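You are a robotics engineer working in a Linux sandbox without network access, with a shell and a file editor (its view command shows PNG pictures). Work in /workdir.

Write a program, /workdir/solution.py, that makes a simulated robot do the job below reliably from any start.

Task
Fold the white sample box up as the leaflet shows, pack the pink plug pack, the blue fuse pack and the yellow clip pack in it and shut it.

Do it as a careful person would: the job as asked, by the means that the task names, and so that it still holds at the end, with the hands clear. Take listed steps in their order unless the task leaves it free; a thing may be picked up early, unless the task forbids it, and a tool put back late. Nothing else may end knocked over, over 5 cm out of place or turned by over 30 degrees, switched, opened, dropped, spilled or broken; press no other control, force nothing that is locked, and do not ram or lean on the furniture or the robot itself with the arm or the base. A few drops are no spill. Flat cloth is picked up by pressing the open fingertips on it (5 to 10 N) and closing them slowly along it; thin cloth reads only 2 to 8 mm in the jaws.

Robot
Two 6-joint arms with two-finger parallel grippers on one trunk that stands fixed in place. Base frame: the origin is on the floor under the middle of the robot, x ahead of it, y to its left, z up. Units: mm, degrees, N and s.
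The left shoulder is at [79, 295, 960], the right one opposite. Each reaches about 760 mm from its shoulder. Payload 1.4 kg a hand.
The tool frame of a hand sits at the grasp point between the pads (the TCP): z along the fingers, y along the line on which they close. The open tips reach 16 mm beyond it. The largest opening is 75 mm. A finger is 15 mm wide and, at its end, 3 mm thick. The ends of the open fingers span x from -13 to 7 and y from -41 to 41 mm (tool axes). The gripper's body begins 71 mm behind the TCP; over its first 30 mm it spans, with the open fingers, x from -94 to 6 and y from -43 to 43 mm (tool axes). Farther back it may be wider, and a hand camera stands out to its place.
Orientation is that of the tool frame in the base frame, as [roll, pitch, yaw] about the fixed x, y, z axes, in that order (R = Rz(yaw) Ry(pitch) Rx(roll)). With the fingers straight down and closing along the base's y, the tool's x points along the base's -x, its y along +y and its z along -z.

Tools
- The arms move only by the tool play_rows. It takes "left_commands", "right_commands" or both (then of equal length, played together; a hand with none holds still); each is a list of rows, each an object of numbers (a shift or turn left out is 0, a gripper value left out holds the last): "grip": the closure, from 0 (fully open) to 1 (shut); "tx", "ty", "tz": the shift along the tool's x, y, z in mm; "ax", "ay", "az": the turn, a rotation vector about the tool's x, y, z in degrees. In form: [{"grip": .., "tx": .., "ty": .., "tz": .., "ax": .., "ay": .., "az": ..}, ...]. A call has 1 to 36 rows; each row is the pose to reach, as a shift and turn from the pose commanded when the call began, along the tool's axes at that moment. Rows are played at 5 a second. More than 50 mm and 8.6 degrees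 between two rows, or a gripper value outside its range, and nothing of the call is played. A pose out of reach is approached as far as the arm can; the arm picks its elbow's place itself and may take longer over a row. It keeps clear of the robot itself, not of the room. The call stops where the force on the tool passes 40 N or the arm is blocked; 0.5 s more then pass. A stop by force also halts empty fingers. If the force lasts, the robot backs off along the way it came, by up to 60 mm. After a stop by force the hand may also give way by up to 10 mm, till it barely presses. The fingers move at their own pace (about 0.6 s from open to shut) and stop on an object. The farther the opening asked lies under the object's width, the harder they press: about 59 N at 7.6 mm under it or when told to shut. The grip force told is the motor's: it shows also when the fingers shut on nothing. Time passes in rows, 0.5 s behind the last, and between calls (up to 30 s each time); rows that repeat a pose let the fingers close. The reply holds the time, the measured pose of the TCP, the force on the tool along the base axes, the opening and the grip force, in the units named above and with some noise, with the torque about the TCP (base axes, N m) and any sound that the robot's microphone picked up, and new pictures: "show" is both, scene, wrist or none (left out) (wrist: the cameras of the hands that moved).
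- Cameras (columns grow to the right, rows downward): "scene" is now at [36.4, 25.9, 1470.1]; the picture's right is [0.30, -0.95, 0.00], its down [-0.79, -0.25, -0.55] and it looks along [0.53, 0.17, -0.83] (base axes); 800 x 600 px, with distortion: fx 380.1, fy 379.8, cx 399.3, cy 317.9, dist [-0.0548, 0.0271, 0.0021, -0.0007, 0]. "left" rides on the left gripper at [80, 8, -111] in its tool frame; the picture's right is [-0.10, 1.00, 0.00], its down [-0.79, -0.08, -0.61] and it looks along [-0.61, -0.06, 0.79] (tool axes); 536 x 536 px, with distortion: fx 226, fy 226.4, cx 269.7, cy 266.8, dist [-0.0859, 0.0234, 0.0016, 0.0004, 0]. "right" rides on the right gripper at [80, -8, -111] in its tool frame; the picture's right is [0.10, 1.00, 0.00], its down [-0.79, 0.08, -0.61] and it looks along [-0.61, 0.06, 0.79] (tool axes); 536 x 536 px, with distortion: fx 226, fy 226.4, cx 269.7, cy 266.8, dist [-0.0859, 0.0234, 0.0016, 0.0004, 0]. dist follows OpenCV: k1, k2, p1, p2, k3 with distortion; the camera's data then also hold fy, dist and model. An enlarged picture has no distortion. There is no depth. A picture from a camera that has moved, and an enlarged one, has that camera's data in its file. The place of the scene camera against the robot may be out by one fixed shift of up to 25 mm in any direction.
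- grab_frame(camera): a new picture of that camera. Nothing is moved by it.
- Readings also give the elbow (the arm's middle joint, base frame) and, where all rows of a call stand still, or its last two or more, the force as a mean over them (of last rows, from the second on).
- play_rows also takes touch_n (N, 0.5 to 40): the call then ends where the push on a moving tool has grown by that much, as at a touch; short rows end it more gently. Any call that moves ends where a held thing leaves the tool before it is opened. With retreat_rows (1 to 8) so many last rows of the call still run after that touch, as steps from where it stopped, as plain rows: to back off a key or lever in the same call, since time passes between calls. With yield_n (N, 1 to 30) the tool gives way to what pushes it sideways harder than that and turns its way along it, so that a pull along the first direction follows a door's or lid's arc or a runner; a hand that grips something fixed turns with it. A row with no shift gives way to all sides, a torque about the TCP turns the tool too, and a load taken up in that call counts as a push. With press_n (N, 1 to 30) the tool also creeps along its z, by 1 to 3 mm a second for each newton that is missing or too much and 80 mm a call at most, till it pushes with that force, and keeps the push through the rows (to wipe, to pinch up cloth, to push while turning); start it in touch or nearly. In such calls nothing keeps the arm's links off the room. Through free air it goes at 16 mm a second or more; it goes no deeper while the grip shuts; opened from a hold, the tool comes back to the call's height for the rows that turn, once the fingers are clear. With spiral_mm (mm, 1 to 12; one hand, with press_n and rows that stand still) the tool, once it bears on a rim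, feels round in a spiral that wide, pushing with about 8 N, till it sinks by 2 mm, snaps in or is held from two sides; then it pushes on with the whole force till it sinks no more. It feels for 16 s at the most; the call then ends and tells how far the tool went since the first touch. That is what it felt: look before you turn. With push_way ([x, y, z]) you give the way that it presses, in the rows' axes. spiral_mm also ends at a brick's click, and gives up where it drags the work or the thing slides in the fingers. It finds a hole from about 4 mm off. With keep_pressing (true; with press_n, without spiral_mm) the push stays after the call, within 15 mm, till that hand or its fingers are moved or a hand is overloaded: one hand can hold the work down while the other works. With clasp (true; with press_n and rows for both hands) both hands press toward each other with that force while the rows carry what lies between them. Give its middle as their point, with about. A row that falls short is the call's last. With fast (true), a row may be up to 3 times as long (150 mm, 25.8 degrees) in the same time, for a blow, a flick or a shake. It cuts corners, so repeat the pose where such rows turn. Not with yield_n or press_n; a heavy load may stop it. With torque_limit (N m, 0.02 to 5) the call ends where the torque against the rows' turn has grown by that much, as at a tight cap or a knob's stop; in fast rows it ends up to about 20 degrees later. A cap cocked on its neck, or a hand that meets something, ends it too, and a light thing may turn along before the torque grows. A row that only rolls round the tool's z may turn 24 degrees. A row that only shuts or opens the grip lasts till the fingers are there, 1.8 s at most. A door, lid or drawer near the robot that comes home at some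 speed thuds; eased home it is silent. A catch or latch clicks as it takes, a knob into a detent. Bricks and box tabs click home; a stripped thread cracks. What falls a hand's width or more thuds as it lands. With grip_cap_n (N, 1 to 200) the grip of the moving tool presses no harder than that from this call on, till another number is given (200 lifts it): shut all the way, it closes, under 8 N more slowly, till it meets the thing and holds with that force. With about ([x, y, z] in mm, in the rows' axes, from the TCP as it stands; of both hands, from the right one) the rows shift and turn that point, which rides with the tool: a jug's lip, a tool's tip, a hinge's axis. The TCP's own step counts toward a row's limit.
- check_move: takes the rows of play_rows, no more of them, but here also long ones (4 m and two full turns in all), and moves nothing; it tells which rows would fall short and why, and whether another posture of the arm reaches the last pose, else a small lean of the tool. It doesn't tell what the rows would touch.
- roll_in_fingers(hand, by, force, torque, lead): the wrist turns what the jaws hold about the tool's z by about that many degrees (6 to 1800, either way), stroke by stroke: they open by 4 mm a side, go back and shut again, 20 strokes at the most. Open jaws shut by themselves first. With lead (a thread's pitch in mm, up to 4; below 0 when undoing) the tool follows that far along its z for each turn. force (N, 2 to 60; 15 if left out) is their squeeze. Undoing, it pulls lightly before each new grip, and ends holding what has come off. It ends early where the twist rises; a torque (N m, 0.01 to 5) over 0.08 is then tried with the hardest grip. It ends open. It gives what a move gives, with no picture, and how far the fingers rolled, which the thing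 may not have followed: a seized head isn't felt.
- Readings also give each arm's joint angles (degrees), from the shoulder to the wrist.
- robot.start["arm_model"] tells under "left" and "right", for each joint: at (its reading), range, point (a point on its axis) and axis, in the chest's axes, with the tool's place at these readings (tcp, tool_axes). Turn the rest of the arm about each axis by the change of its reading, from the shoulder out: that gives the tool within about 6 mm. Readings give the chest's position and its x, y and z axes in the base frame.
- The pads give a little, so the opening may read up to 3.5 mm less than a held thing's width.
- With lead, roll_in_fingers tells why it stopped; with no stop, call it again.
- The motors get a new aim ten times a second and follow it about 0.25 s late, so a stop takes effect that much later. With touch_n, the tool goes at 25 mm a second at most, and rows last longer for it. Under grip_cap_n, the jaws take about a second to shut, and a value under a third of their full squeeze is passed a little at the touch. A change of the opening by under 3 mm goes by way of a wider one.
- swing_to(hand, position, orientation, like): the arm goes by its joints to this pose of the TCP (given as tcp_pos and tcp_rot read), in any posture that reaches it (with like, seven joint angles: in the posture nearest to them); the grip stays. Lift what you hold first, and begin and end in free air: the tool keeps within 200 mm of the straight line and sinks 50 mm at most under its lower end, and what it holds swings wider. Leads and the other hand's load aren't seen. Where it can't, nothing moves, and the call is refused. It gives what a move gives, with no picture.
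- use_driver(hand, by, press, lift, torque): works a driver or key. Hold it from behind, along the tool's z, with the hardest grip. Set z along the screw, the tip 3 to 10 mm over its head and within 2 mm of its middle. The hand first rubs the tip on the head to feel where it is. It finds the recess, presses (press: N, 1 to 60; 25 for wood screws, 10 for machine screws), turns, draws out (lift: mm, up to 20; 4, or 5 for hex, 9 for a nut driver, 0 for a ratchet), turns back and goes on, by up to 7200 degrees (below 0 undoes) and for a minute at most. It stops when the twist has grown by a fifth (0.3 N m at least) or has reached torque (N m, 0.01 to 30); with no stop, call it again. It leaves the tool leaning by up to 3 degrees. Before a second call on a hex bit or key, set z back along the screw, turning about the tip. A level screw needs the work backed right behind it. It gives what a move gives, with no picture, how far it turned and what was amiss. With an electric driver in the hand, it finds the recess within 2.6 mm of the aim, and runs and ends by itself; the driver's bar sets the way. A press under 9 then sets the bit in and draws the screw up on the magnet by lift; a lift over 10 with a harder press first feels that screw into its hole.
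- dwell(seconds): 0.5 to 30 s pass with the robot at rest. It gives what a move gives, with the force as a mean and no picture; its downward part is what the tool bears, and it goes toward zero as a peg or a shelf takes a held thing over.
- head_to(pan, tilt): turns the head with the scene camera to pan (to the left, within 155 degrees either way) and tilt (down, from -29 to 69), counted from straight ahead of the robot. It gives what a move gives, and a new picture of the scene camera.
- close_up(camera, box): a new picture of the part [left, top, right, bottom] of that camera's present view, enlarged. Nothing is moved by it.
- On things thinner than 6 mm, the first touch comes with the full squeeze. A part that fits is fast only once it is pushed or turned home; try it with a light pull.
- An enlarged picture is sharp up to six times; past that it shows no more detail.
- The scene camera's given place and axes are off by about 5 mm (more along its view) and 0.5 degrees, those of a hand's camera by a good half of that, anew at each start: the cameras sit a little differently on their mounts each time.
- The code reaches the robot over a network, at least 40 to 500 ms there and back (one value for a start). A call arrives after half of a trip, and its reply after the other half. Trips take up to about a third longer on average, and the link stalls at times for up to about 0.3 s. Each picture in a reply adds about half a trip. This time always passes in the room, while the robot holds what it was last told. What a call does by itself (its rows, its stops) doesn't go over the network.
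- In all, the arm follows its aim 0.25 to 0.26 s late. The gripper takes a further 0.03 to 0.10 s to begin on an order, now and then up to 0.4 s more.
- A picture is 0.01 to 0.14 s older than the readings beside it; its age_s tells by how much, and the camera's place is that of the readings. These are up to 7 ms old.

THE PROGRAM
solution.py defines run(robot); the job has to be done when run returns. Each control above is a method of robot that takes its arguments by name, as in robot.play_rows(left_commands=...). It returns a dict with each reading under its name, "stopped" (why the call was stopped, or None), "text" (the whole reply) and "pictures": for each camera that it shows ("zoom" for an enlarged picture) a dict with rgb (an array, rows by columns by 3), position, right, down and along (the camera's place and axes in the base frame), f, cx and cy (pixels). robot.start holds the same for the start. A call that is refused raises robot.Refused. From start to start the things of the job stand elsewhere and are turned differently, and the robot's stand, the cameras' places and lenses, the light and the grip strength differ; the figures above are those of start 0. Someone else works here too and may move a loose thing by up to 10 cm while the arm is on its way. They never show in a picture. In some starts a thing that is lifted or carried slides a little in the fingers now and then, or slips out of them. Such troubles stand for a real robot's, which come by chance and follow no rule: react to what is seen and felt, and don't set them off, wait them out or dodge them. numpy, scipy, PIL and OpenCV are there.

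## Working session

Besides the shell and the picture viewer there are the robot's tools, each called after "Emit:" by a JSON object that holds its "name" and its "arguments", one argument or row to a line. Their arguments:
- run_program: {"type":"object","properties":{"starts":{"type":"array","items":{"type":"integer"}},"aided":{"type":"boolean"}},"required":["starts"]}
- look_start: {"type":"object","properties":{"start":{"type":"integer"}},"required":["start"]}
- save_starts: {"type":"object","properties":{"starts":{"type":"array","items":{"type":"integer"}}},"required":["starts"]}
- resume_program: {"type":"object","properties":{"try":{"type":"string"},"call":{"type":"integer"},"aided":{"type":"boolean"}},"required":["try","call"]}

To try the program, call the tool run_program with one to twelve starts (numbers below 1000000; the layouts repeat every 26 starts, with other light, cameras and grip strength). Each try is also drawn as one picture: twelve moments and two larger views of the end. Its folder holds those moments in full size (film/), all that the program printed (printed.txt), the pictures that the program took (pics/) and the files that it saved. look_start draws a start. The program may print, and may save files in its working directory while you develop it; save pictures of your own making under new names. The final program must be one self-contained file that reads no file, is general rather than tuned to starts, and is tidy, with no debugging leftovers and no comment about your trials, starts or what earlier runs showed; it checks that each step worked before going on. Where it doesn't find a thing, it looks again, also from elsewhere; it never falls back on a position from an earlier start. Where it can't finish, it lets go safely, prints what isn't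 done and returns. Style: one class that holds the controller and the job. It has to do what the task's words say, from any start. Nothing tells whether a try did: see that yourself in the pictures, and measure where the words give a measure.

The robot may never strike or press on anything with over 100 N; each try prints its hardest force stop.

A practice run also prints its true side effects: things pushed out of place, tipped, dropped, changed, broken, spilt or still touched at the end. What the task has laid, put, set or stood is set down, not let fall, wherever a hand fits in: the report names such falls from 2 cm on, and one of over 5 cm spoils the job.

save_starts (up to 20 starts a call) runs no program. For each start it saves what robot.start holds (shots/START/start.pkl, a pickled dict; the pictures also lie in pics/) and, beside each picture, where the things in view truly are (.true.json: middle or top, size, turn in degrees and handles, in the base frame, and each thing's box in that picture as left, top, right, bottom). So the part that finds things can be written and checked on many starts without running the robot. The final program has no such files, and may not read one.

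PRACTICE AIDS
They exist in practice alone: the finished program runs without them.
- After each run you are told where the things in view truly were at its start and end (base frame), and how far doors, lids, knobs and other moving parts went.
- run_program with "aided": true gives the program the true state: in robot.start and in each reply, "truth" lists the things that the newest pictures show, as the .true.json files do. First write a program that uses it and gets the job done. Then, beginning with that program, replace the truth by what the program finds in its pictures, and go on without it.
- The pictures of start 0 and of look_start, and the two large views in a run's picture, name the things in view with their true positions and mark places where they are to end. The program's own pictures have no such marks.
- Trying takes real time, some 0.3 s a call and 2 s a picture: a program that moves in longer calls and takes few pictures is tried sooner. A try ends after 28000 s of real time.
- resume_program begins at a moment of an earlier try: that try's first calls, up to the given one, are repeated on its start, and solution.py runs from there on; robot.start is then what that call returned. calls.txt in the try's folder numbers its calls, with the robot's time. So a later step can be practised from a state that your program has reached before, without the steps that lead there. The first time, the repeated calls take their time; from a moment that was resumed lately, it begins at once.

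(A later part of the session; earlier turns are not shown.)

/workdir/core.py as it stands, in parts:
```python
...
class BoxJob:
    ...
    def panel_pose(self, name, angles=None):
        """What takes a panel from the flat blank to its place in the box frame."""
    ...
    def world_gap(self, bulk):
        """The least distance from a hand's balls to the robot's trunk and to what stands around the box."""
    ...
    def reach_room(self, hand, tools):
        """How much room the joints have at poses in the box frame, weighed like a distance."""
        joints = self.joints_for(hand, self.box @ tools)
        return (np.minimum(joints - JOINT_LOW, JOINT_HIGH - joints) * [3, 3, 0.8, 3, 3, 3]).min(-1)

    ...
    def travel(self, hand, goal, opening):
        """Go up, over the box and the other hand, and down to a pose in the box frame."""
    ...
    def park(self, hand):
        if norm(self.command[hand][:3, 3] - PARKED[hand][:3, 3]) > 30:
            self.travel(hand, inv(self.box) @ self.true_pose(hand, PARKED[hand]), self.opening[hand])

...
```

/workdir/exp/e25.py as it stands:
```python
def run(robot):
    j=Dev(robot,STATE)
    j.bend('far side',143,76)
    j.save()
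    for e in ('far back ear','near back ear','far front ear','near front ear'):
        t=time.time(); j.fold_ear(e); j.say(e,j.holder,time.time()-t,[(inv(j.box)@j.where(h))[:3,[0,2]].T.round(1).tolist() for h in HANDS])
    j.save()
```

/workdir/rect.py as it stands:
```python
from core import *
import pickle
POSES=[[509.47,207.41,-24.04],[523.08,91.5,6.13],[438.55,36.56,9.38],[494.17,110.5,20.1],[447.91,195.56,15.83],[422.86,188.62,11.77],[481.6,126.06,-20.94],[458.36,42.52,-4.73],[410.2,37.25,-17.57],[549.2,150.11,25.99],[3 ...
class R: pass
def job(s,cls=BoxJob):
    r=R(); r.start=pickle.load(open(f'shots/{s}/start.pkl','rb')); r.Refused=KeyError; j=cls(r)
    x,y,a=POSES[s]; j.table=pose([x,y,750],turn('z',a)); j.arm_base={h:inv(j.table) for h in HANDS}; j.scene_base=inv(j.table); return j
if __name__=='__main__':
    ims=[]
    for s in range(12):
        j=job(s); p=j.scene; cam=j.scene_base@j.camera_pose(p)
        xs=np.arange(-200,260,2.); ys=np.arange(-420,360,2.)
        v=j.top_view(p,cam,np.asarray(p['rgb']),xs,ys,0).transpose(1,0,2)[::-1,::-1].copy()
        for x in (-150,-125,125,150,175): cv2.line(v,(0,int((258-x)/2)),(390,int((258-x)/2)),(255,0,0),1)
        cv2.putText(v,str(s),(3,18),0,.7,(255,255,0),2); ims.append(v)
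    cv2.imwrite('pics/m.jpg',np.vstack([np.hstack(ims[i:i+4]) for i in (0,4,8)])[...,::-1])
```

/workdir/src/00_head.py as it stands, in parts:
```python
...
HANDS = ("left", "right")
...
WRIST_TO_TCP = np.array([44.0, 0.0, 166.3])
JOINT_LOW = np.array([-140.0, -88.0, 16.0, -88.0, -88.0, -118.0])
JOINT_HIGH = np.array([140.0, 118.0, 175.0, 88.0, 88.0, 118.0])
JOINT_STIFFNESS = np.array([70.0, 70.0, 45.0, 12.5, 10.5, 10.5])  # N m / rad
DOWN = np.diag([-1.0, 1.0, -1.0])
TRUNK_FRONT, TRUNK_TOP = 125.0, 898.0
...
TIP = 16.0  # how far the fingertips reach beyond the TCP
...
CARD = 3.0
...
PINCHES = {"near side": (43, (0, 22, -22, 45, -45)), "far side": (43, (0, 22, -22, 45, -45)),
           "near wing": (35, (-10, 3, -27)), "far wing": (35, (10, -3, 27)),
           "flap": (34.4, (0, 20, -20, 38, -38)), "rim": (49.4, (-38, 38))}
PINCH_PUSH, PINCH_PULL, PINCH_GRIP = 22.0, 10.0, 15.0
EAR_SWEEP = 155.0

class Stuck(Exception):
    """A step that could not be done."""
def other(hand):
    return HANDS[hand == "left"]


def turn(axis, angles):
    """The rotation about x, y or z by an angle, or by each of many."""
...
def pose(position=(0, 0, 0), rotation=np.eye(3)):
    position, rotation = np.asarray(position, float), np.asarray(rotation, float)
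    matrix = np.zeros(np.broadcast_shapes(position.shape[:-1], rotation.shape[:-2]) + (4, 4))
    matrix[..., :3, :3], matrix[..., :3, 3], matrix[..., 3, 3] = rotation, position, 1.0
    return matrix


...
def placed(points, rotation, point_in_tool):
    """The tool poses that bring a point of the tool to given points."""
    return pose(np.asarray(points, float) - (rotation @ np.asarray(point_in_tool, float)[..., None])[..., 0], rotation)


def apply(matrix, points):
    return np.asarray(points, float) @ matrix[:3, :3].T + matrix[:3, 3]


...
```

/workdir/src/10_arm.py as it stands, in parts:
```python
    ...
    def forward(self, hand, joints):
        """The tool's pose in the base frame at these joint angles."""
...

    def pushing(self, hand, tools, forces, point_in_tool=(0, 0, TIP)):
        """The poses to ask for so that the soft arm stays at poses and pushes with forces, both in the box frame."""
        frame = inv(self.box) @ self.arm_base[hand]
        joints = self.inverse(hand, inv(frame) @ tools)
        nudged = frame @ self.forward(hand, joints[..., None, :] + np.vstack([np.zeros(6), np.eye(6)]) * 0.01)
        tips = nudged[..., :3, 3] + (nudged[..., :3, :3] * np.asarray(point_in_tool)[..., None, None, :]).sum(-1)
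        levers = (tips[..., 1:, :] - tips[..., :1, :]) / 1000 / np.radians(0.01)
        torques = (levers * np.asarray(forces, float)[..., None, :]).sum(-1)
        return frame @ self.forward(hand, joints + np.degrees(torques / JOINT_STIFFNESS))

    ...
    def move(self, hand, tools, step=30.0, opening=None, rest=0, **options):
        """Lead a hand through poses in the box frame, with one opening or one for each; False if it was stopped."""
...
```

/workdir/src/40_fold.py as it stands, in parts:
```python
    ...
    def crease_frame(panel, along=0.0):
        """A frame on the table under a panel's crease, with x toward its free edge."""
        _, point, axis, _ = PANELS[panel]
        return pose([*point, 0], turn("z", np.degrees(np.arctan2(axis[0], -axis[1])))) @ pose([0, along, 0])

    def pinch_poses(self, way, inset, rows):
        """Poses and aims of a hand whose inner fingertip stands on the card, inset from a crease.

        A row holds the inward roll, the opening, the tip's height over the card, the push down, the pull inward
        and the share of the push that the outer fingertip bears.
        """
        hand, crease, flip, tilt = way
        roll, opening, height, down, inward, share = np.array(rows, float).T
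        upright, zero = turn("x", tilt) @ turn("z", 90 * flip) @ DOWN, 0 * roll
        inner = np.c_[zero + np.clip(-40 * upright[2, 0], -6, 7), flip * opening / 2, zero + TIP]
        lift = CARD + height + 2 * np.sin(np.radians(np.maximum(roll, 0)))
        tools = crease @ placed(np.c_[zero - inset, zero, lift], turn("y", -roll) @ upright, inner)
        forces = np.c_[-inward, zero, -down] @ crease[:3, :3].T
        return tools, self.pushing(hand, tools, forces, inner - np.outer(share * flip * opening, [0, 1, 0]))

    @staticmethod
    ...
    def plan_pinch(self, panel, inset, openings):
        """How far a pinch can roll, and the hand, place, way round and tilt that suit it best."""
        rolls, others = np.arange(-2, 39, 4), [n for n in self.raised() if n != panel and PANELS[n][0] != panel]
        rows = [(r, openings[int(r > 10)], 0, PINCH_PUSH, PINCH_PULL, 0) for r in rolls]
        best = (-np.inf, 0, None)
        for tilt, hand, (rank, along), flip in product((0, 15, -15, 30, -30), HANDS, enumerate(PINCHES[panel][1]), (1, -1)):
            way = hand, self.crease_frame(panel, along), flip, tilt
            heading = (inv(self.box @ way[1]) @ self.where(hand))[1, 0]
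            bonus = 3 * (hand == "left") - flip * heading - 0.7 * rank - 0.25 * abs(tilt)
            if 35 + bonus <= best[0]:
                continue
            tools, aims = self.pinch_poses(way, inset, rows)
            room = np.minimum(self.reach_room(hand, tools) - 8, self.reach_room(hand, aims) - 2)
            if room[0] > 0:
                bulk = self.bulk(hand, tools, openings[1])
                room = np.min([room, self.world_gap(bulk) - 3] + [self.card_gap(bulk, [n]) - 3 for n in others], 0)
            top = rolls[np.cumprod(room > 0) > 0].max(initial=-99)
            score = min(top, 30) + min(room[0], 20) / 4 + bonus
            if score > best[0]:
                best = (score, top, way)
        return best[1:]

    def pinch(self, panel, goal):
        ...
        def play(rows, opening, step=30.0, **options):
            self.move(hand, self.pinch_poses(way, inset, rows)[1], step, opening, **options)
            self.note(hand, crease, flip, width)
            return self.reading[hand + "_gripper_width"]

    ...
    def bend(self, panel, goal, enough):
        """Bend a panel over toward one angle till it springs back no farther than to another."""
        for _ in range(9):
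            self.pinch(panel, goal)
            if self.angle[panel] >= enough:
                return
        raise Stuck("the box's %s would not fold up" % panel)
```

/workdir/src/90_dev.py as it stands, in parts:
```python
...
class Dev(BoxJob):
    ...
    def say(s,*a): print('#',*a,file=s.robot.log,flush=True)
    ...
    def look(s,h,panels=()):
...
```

```bash
cd /workdir
python3 - <<'E'
h=open('src/00_head.py').read()
h=h.replace('[-140.0, -88.0, 16.0,','[-140.0, -88.0, 26.0,').replace('DOWN = np.diag','MOST_GIVE = 130.0  # an aim much farther than this from the hand counts as a blocked arm\nDOWN = np.diag')
open('src/00_head.py','w').write(h)
s=open('src/10_arm.py').read()
s=s.replace('point_in_tool=(0, 0, TIP)):','point_in_tool=(0, 0, TIP), most=MOST_GIVE):')
s=s.replace('''        torques = (levers * np.asarray(forces, float)[..., None, :]).sum(-1)
        return frame @ self.forward(hand, joints + np.degrees(torques / JOINT_STIFFNESS))''','''        turns = (levers * np.asarray(forces, float)[..., None, :]).sum(-1) / JOINT_STIFFNESS
        give = 950 * norm((levers * turns[..., None]).sum(-2), axis=-1, keepdims=True)
        return frame @ self.forward(hand, joints + np.degrees(turns) / np.maximum(give / most, 1))''')
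open('src/10_arm.py','w').write(s)
s=open('src/40_fold.py').read()
s=s.replace('def pinch_poses(self, way, inset, rows):','def pinch_poses(self, way, inset, rows, most=MOST_GIVE):')
s=s.replace('''        tools = crease @ placed(np.c_[zero - inset, zero, lift], turn("y", -roll) @ upright, inner)
        forces = np.c_[-inward, zero, -down] @ crease[:3, :3].T
        return tools, self.pushing(hand, tools, forces, inner - np.outer(share * flip * opening, [0, 1, 0]))
''','''        tools = crease[..., None, :, :] @ placed(np.c_[zero - inset, zero, lift], turn("y", -roll) @ upright, inner)
        forces = np.c_[-inward, zero, -down] @ inv(crease[..., :3, :3])
        return tools, self.pushing(hand, tools, forces, inner - np.outer(share * flip * opening, [0, 1, 0]), most)

    def pinch_room(self, way, inset, rows):
        """The poses of a pinch, and how much room the arm has at each."""
        tools, aims = self.pinch_poses(way, inset, rows, 1.5 * MOST_GIVE)
        give = norm((aims - tools)[..., :3, 3], axis=-1)
        return tools, np.min([self.reach_room(way[0], tools) - 5, self.reach_room(way[0], aims), 1.35 * MOST_GIVE - give], 0)
''')
s=s.replace('''            tools, aims = self.pinch_poses(way, inset, rows)
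            room = np.minimum(self.reach_room(hand, tools) - 8, self.reach_room(hand, aims) - 2)
''','''            tools, room = self.pinch_room(way, inset, rows)
''')
s=s.replace('''            self.move(hand, self.pinch_poses(way, inset, rows)[1], step, opening, **options)
''','''            if not self.move(hand, self.pinch_poses(way, inset, rows)[1], step, opening, **options):
                raise Stuck("stopped")
''')
open('src/40_fold.py','w').write(s)
open('src/35_shift.py','w').write('''    # ---------------------------------------------------------------- bringing the box within reach

    def pinch_reach(self, panel, shifts):
        """How much room the arms would have for pinching a panel after each of some shifts of the box."""
        width, places = PINCHES[panel]
        rows = [(-2, 70, 0, PINCH_PUSH, PINCH_PULL, 0), (24, 30, 0, PINCH_PUSH, PINCH_PULL, 0)]
        return np.max([self.pinch_room((hand, shifts @ self.crease_frame(panel, along), flip, tilt), 70 - width, rows)[1].min(-1)
                       for hand, along, flip, tilt in product(HANDS, places[-2:], (1, -1), TILTS[:3])], 0)

    def bring_in_reach(self, panels):
        """Slide the box, if need be, to the nearest free place where these panels can be pinched."""
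        if min(self.pinch_reach(p, pose()) for p in panels) > 2:
            return
        x, y, yaw = (a.ravel() for a in np.meshgrid(np.arange(-90, 31, 10), np.arange(-100, 61, 20), np.arange(-20, 21, 5)))
        shifts = pose(np.c_[x, y, 0 * x], turn("z", yaw))
        reach = np.min([self.pinch_reach(p, shifts) for p in panels], 0)
        k = (np.minimum(reach, 10) - 0.1 * np.hypot(x, y) - 0.25 * abs(yaw)).argmax()
        self.say('shift', x[k], y[k], yaw[k], reach[k])
        self.slide_box(shifts[k])

    def slide_box(self, shift):
        """Take the box by its near side and slide it over the table."""
        wall, plans = self.panel_pose("near side"), []
        for hand, y, flip, tilt in product(HANDS, (0, 20, -20), (1, -1), (0, 15, -15, 30, -30)):
            grasp = placed(apply(wall, (-101, y, CARD / 2)), turn("y", self.angle["near side"] - 90) @ turn("x", tilt)
                           @ turn("z", 90 * flip) @ DOWN, (0, 0, 8))
            bulk = self.bulk(hand, np.array([grasp, shift @ grasp]), 30)
            room = min(self.reach_room(hand, np.array([grasp, shift @ grasp])).min(), self.world_gap(bulk).min(), 25)
            plans.append((room - 0.3 * abs(tilt) - 0.1 * abs(y) + 3 * (hand == "left"), hand, grasp))
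        _, hand, grasp = max(plans, key=lambda p: p[0])
        self.park(other(hand))
        self.travel(hand, grasp @ pose([0, 0, -35]), 34)
        self.move(hand, [grasp], 10.0)
        self.move(hand, [], opening=0, rest=4, grip_cap_n=30)
        self.move(hand, [pose([0, 0, 3]) @ shift @ grasp, shift @ grasp], 6.0, rest=1)
        self.move(hand, [shift @ grasp] * 4 + [shift @ grasp @ pose([0, 0, -50])], 15.0, 40)
        self.box = self.box @ shift
        self.look(hand, ["near side"])

''')
s=open('src/40_fold.py').read().replace('product((0, 15, -15, 30, -30), HANDS','product(TILTS, HANDS')
open('src/40_fold.py','w').write(s)
h=open('src/00_head.py').read().replace('EAR_SWEEP','TILTS = (0, 15, -15, 30, -30)\nEAR_SWEEP')
open('src/00_head.py','w').write(h)
E
sed -i "s/    j.bend('far side',143,76)/    j.bring_in_reach(['far side']); j.save(); j.bend('far side',143,76)/" exp/e25.py
sed -i 's/for _ in range(9):/for _ in range(5):/' src/40_fold.py
./b e25 037 73 'shift|tilt'; python3 - <<'E'
from rect import *
np.set_printoptions(precision=0,suppress=True,linewidth=200)
for s in (0,1,3,6,7,9,12):
    j=job(s); j.arm_base={h:j.arm_base[h]@pose([-14,0,0]) for h in HANDS}; out=[]
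    j.say=lambda *a: out.append(np.array(a[1:])); j.slide_box=lambda s:0
    for P in (['far side'],['rim'],['far wing','near wing','flap']):
        n=len(out); j.bring_in_reach(P)
        if len(out)==n: out.append('-')
    print(s,*out)
E
```

```text
# shift -40 -40 -10 11.485151977504593
# 86 r 1 w 17 g 39 roll -20 tilt -9 in [-95.7 -78.7] out [-79.8 -84.5] F [ 0. -0. -0.] est 182 floor=45.0 front=45.0 rim=45.0 inner=45.0 back=45.0 lid=45.0 flap=45.0 NS=4
# 88 r 1 w 17 g 39 roll 17 tilt -7 in [-115.5  -79.3] out [-99.3 -74.3] F [ 0. -0. -0.] est 176 floor=45.0 front=45.0 rim=45.0 inner=45.0 back=45.0 lid=45.0 flap=45.0 NS=
# 90 r 1 w 17 g 39 roll 17 tilt -7 in [-115.5  -79.3] out [-99.3 -74.3] F [ 0. -0. -0.] est 176 floor=45.0 front=45.0 rim=45.0 inner=45.0 back=45.0 lid=45.0 flap=45.0 NS=
# 98 swept left aim [68.4 26.3 33.8] at [68.4 26.3 33.8] F [ 0.9 -0.1 -0. ] gap 46/46 floor=45.0 front=45.0 rim=45.0 inner=45.0 back=45.0 lid=45.0 flap=45.0 NS=45.0 NFE=4
# 108 swept left aim [-69.3  28.5  22.9] at [-69.3  28.5  22.9] F [ 0.9 -0.1 -0. ] gap 38/38 floor=45.0 front=45.0 rim=45.0 inner=45.0 back=45.0 lid=45.0 flap=45.0 NS=45.
# 118 swept right aim [ 64.6 -25.   31. ] at [ 64.6 -25.   31. ] F [ 0.1 -0.1 -0.3] gap 63/63 floor=45.0 front=45.0 rim=45.0 inner=45.0 back=45.0 lid=45.0 flap=45.0 NS=45
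# 128 swept right aim [-62.9 -30.1  26.3] at [-62.9 -30.1  26.3] F [ 0.1 -0.1 -0.3] gap 52/52 floor=45.0 front=45.0 rim=45.0 inner=45.0 back=45.0 lid=45.0 flap=45.0 NS=45
dry ok 13s
0 [-70.   0. -20.  11.] - [-90. -60.   5.  -1.]
1 [-90.   0.  20.  11.] [-50. -40.   0.  12.] [ 0.  0. 20. 10.]
3 [-20.  20.  15.  12.] [-40. -20.   0.  11.] -
6 [-40. -40. -20.  12.] - [-90.  20.   0.  -3.]
7 [-80.  20.   5.  11.] - [ 0.  0. 20. 17.]
9 [-50.  40.  15.  12.] [-90. -80.   0.  11.] [-10.   0.   5.  10.]
12 [-80.   0.  10.  10.] [-30.  20.   0.  14.] [-20. -20.  20.  11.]
```

```bash
cd /workdir && ls && wc -l src/* && cat src/00_head.py src/10_arm.py
```

```text
b
ba.pkl
ba.py
ba2.py
build.py
core.py
dev.py
dry.py
exp
kin.py
lg
log.txt
mont.py
off.py
pics
rect.py
runs
shots
solution.py
src
start0
stiff.py
wm
  139 src/00_head.py
  108 src/10_arm.py
  108 src/15_room.py
  207 src/20_see.py
   72 src/30_hold.py
   39 src/35_shift.py
  112 src/40_fold.py
   50 src/45_ears.py
   93 src/90_dev.py
  928 total
"""Fold the white sample box, pack the three packs in it and shut it.

Frames: "base" is the robot's; "table" lies in the table top where the flat blank was first seen; "box" rides
on the underside of the box's floor, with y toward the lid and z up. Units are mm, degrees and N.
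"""
from itertools import product

import cv2
import numpy as np
from numpy.linalg import inv, norm
from scipy.ndimage import map_coordinates
from scipy.optimize import least_squares
from scipy.spatial.transform import Rotation

HANDS = ("left", "right")

# The arm's links, and its joints' ranges from the shoulder to the wrist.
SHOULDER_OUT, UPPER_ARM, FOREARM, ELBOW_BEND, WRIST_LINK = 20.0, 264.0, 252.2, 13.76, 74.0
WRIST_TO_TCP = np.array([44.0, 0.0, 166.3])
JOINT_LOW = np.array([-140.0, -88.0, 26.0, -88.0, -88.0, -118.0])
JOINT_HIGH = np.array([140.0, 118.0, 175.0, 88.0, 88.0, 118.0])
JOINT_STIFFNESS = np.array([70.0, 70.0, 45.0, 12.5, 10.5, 10.5])  # N m / rad
MOST_GIVE = 130.0  # an aim much farther than this from the hand counts as a blocked arm
DOWN = np.diag([-1.0, 1.0, -1.0])
TRUNK_FRONT, TRUNK_TOP = 125.0, 898.0
FULL_OPENING = 75.0
TIP = 16.0  # how far the fingertips reach beyond the TCP

# The blank: each panel's parent, a point on its crease, the crease's axis, and its outline when flat.
CARD = 3.0
CREASE_MOMENT = 1.55  # N mm that bend one mm of crease
PANELS = {
    "floor": (None, (0, 0), (1, 0), [(-71.5, -61.5), (71.5, -61.5), (71.5, 61.5), (-71.5, 61.5)]),
    "front": ("floor", (0, -61.5), (-1, 0), [(-72.8, -61.5), (-72.8, -104.6), (72.8, -104.6), (72.8, -61.5)]),
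    "rim": ("front", (0, -104.6), (-1, 0), [(-68.7, -104.6), (-68.7, -111.3), (68.7, -111.3), (68.7, -104.6)]),
    "inner": ("rim", (0, -111.3), (-1, 0),
              [(-68.7, -111.3), (-66, -151.1), (-56.7, -151.1), (-54.7, -154), (-23.7, -154), (-21.7, -151.1),
               (21.7, -151.1), (23.7, -154), (54.7, -154), (56.7, -151.1), (66, -151.1), (68.7, -111.3)]),
    "back": ("floor", (0, 61.5), (1, 0), [(71.5, 61.5), (71.5, 104.7), (-71.5, 104.7), (-71.5, 61.5)]),
    "lid": ("back", (0, 104.7), (1, 0), [(67, 104.7), (67, 217.6), (-67, 217.6), (-67, 104.7)]),
    "flap": ("lid", (0, 217.6), (1, 0), [(62.3, 217.6), (50.7, 252), (-50.7, 252), (-62.3, 217.6)]),
}
for _side, _s in (("far", 1), ("near", -1)):
    for _name, _parent, _point, _axis, _outline in (
            ("side", "floor", (71.5, 0), (0, -1), [(71.5, -58.2), (114.5, -58.2), (114.5, 58.2), (71.5, 58.2)]),
            ("front ear", _side + " side", (94, -58.2), (-1, 0),
             [(75.6, -58.2), (75.6, -113), (103, -113), (112.6, -93), (112.6, -58.2)]),
            ("back ear", _side + " side", (94, 58.2), (1, 0),
             [(112.6, 58.2), (112.6, 88), (103, 108.4), (75.6, 108.4), (75.6, 58.2)]),
            ("wing", "lid", (67, 161), (0, -1),
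             [(67, 111), (74, 112.7), (80, 116.8), (87, 123.7), (94, 134.7), (102, 149), (102, 197.2), (67, 210.2)])):
        PANELS[_side + " " + _name] = (_parent, (_s * _point[0], _point[1]), (_axis[0], _s * _axis[1]),
                                       [(_s * x, y) for x, y in _outline][::_s])
SLOTS = [[(x, -56.5), (x, -52), (x + 37, -52), (x + 37, -56.5)] for x in (-57.5, 20.5)]

# Pinching a panel: its width and the places along its crease that suit; the forces down, inward and of the grip.
PINCHES = {"near side": (43, (0, 22, -22, 45, -45)), "far side": (43, (0, 22, -22, 45, -45)),
           "near wing": (35, (-10, 3, -27)), "far wing": (35, (10, -3, 27)),
           "flap": (34.4, (0, 20, -20, 38, -38)), "rim": (49.4, (-38, 38))}
PINCH_PUSH, PINCH_PULL, PINCH_GRIP = 22.0, 10.0, 15.0
TILTS = (0, 15, -15, 30, -30)
EAR_SWEEP = 155.0


class Stuck(Exception):
    """A step that could not be done."""


def other(hand):
    return HANDS[hand == "left"]


def turn(axis, angles):
    """The rotation about x, y or z by an angle, or by each of many."""
    k, angles = "xyz".index(axis), np.radians(angles)
    i, j = (k + 1) % 3, (k + 2) % 3
    matrix = np.zeros(np.shape(angles) + (3, 3))
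    matrix[..., k, k], matrix[..., i, i], matrix[..., j, j] = 1.0, np.cos(angles), np.cos(angles)
    matrix[..., j, i], matrix[..., i, j] = np.sin(angles), -np.sin(angles)
    return matrix


def pose(position=(0, 0, 0), rotation=np.eye(3)):
    position, rotation = np.asarray(position, float), np.asarray(rotation, float)
    matrix = np.zeros(np.broadcast_shapes(position.shape[:-1], rotation.shape[:-2]) + (4, 4))
    matrix[..., :3, :3], matrix[..., :3, 3], matrix[..., 3, 3] = rotation, position, 1.0
    return matrix


def from_step(step):
    """The pose of a shift and a rotation vector."""
    step = np.array(step, float)
    return pose(step[..., :3], Rotation.from_rotvec(step[..., 3:], degrees=True).as_matrix())


def to_step(matrix):
    return np.concatenate([matrix[..., :3, 3], Rotation.from_matrix(matrix[..., :3, :3]).as_rotvec(degrees=True)], -1)


def placed(points, rotation, point_in_tool):
    """The tool poses that bring a point of the tool to given points."""
    return pose(np.asarray(points, float) - (rotation @ np.asarray(point_in_tool, float)[..., None])[..., 0], rotation)


def apply(matrix, points):
    return np.asarray(points, float) @ matrix[:3, :3].T + matrix[:3, 3]


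def unit(vectors):
    vectors = np.asarray(vectors, float)
    return vectors / np.maximum(norm(vectors, axis=-1, keepdims=True), 1e-9)


PARKED = {"left": pose([230, 430, 1000], DOWN), "right": pose([230, -430, 1000], DOWN)}


class BoxJob:
    """The controller and the job."""

    def __init__(self, robot):
        self.robot = robot
        self.reading = robot.start
        chest = np.array(robot.start["chest position"])
        self.shoulder = {h: chest + [*robot.start["arm_model"][h]["point"][0][:2], 0.0] for h in HANDS}
        self.command = {h: self.read_pose(h) for h in HANDS}
        self.opening = {h: FULL_OPENING for h in HANDS}
        self.holder = None
        self.joint_error = {h: np.zeros(6) for h in HANDS}
        self.arm_base = {h: pose() for h in HANDS}
        self.mount = {h: inv(self.read_pose(h)) @ self.camera_pose(robot.start["pictures"][h]) for h in HANDS}
        self.mount_error = {h: np.zeros(6) for h in HANDS}
        self.sightings = {h: [] for h in HANDS}
        self.tip_rays = {}
        self.scene = robot.start["pictures"]["scene"]
        self.scene_base = pose()
        self.table = pose()
        self.box = pose()
        self.angle = dict.fromkeys(PANELS, 0.0)

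    # ---------------------------------------------------------------- the arms

    def read_pose(self, hand):
        roll, pitch, yaw = self.reading[hand + "_tcp_rot"]
        return pose(self.reading[hand + "_tcp_pos"], turn("z", yaw) @ turn("y", pitch) @ turn("x", roll))

    def forward(self, hand, joints):
        """The tool's pose in the base frame at these joint angles."""
        q = np.radians(joints)
        upper, fore, wrist = q[..., 1], q[..., 1] + q[..., 2] - np.radians(ELBOW_BEND), q[..., 1:4].sum(-1)
        out = SHOULDER_OUT + UPPER_ARM * np.sin(upper) + FOREARM * np.sin(fore) + WRIST_LINK * np.sin(wrist)
        up = UPPER_ARM * np.cos(upper) + FOREARM * np.cos(fore) + WRIST_LINK * np.cos(wrist)
        rotation = (turn("z", joints[..., 0]) @ turn("y", np.degrees(wrist)) @ turn("x", joints[..., 4])
                    @ turn("z", joints[..., 5]))
        centre = self.shoulder[hand] + np.stack([out * np.cos(q[..., 0]), out * np.sin(q[..., 0]), up], -1)
        return pose(centre + rotation @ WRIST_TO_TCP, rotation)

    def inverse(self, hand, poses):
        """The joint angles for poses in the base frame; out of reach, the elbow leaves its range."""
        x, z = poses[..., :3, 0], poses[..., :3, 2]
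        centre = poses[..., :3, 3] - poses[..., :3, :3] @ WRIST_TO_TCP - self.shoulder[hand]
        swing = np.arctan2(centre[..., 1], centre[..., 0])
        radial = np.stack([np.cos(swing), np.sin(swing), 0 * swing], -1)
        across = np.cross([0, 0, 1], radial)
        wrist = np.arctan2((z * radial).sum(-1), z[..., 2]) % (2 * np.pi)
        lean = -np.arcsin(np.clip((z * across).sum(-1), -1, 1))
        unrolled = unit(np.cross(across, z))
        roll = np.arctan2((np.cross(unrolled, x) * z).sum(-1), (unrolled * x).sum(-1))
        out = (centre * radial).sum(-1) - SHOULDER_OUT - WRIST_LINK * np.sin(wrist)
        up = centre[..., 2] - WRIST_LINK * np.cos(wrist)
        bend = np.arccos(np.clip((out ** 2 + up ** 2 - UPPER_ARM ** 2 - FOREARM ** 2) / (2 * UPPER_ARM * FOREARM), -1, 1))
        upper = np.arctan2(out, up) - np.arctan2(FOREARM * np.sin(bend), UPPER_ARM + FOREARM * np.cos(bend))
        elbow = bend + np.radians(ELBOW_BEND)
        return np.degrees(np.stack([swing, upper, elbow, wrist - upper - elbow, lean, roll], -1))

    def true_pose(self, hand, read):
        """Where the tool truly is in the table frame when the motors read this pose."""
        return self.arm_base[hand] @ self.forward(hand, self.inverse(hand, read) + self.joint_error[hand])

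    def joints_for(self, hand, poses):
        return self.inverse(hand, inv(self.arm_base[hand]) @ poses) - self.joint_error[hand]

    def joint_room(self, hand, poses):
        """How many degrees the tightest joint has left at poses in the table frame."""
        joints = self.joints_for(hand, poses)
        return np.minimum(joints - JOINT_LOW, JOINT_HIGH - joints).min(-1)

    def where(self, hand):
        return self.true_pose(hand, self.read_pose(hand))

    def aim(self, hand):
        return self.true_pose(hand, self.command[hand])

    def force(self, hand):
        """The force on the tool along the box's axes."""
        force = self.reading.get(hand + "_mean force") or self.reading[hand + "_wrist_force"]
        return (self.table @ self.box)[:3, :3].T @ force

    def pushing(self, hand, tools, forces, point_in_tool=(0, 0, TIP), most=MOST_GIVE):
        """The poses to ask for so that the soft arm stays at poses and pushes with forces, both in the box frame."""
        frame = inv(self.box) @ self.arm_base[hand]
        joints = self.inverse(hand, inv(frame) @ tools)
        nudged = frame @ self.forward(hand, joints[..., None, :] + np.vstack([np.zeros(6), np.eye(6)]) * 0.01)
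        tips = nudged[..., :3, 3] + (nudged[..., :3, :3] * np.asarray(point_in_tool)[..., None, None, :]).sum(-1)
        levers = (tips[..., 1:, :] - tips[..., :1, :]) / 1000 / np.radians(0.01)
        turns = (levers * np.asarray(forces, float)[..., None, :]).sum(-1) / JOINT_STIFFNESS
        give = 950 * norm((levers * turns[..., None]).sum(-2), axis=-1, keepdims=True)
        return frame @ self.forward(hand, joints + np.degrees(turns) / np.maximum(give / most, 1))

    @staticmethod
    def spread(start, poses, step, angle=7.0):
        """Poses along straight lines through the given ones, at most a row apart."""
        rows = []
        for goal in poses:
            whole = to_step(inv(start) @ goal)
            count = max(1, int(np.ceil(max(norm(whole[:3]) / step, norm(whole[3:]) / angle) - 0.05)))
            rows += list(start @ from_step(np.outer(np.arange(1, count + 1) / count, whole)))
            start = goal
        return rows

    def move(self, hand, tools, step=30.0, opening=None, rest=0, **options):
        """Lead a hand through poses in the box frame, with one opening or one for each; False if it was stopped."""
        tools = list(tools) or [inv(self.box) @ self.aim(hand)]
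        openings = np.broadcast_to(self.opening[hand] if opening is None else opening, len(tools))
        rows, grips, last = [self.command[hand]], [], self.aim(hand)
        for tool, width in zip(tools, openings):
            joints = self.joints_for(hand, np.array(self.spread(last, [self.box @ tool], step)))
            reachable = self.forward(hand, np.clip(joints, JOINT_LOW + 0.5, JOINT_HIGH - 0.5))
            part = self.spread(rows[-1], reachable, 46.0, 8.0)
            rows, grips, last = rows + part, grips + [1 - float(width) / FULL_OPENING] * len(part), self.box @ tool
        rows, grips = np.array(rows[1:] + rows[-1:] * rest), grips + grips[-1:] * rest
        self.opening[hand] = float(openings[-1])
        for first in range(0, len(rows), 36):
            steps = to_step(inv(self.command[hand]) @ rows[first:first + 36]).tolist()
            commands = [dict(zip(("tx", "ty", "tz", "ax", "ay", "az"), s), grip=g) for s, g in zip(steps, grips[first:])]
            self.reading = self.robot.play_rows(**{hand + "_commands": commands}, **options)
            cut_short = self.reading["stopped"] or hand + " hand out of reach" in self.reading["text"]
            self.command[hand] = self.read_pose(hand) if cut_short else rows[first:first + 36][-1]
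            if self.reading["stopped"]:
                return False
        return True

    def swing(self, hand, goal):
        """Go by the joints to a pose in the base frame."""
        angles = Rotation.from_matrix(goal[:3, :3]).as_euler("xyz", degrees=True)
        self.reading = self.robot.swing_to(hand=hand, position=goal[:3, 3].tolist(), orientation=angles.tolist())
        self.command[hand] = self.read_pose(hand) if self.reading["stopped"] else goal
```

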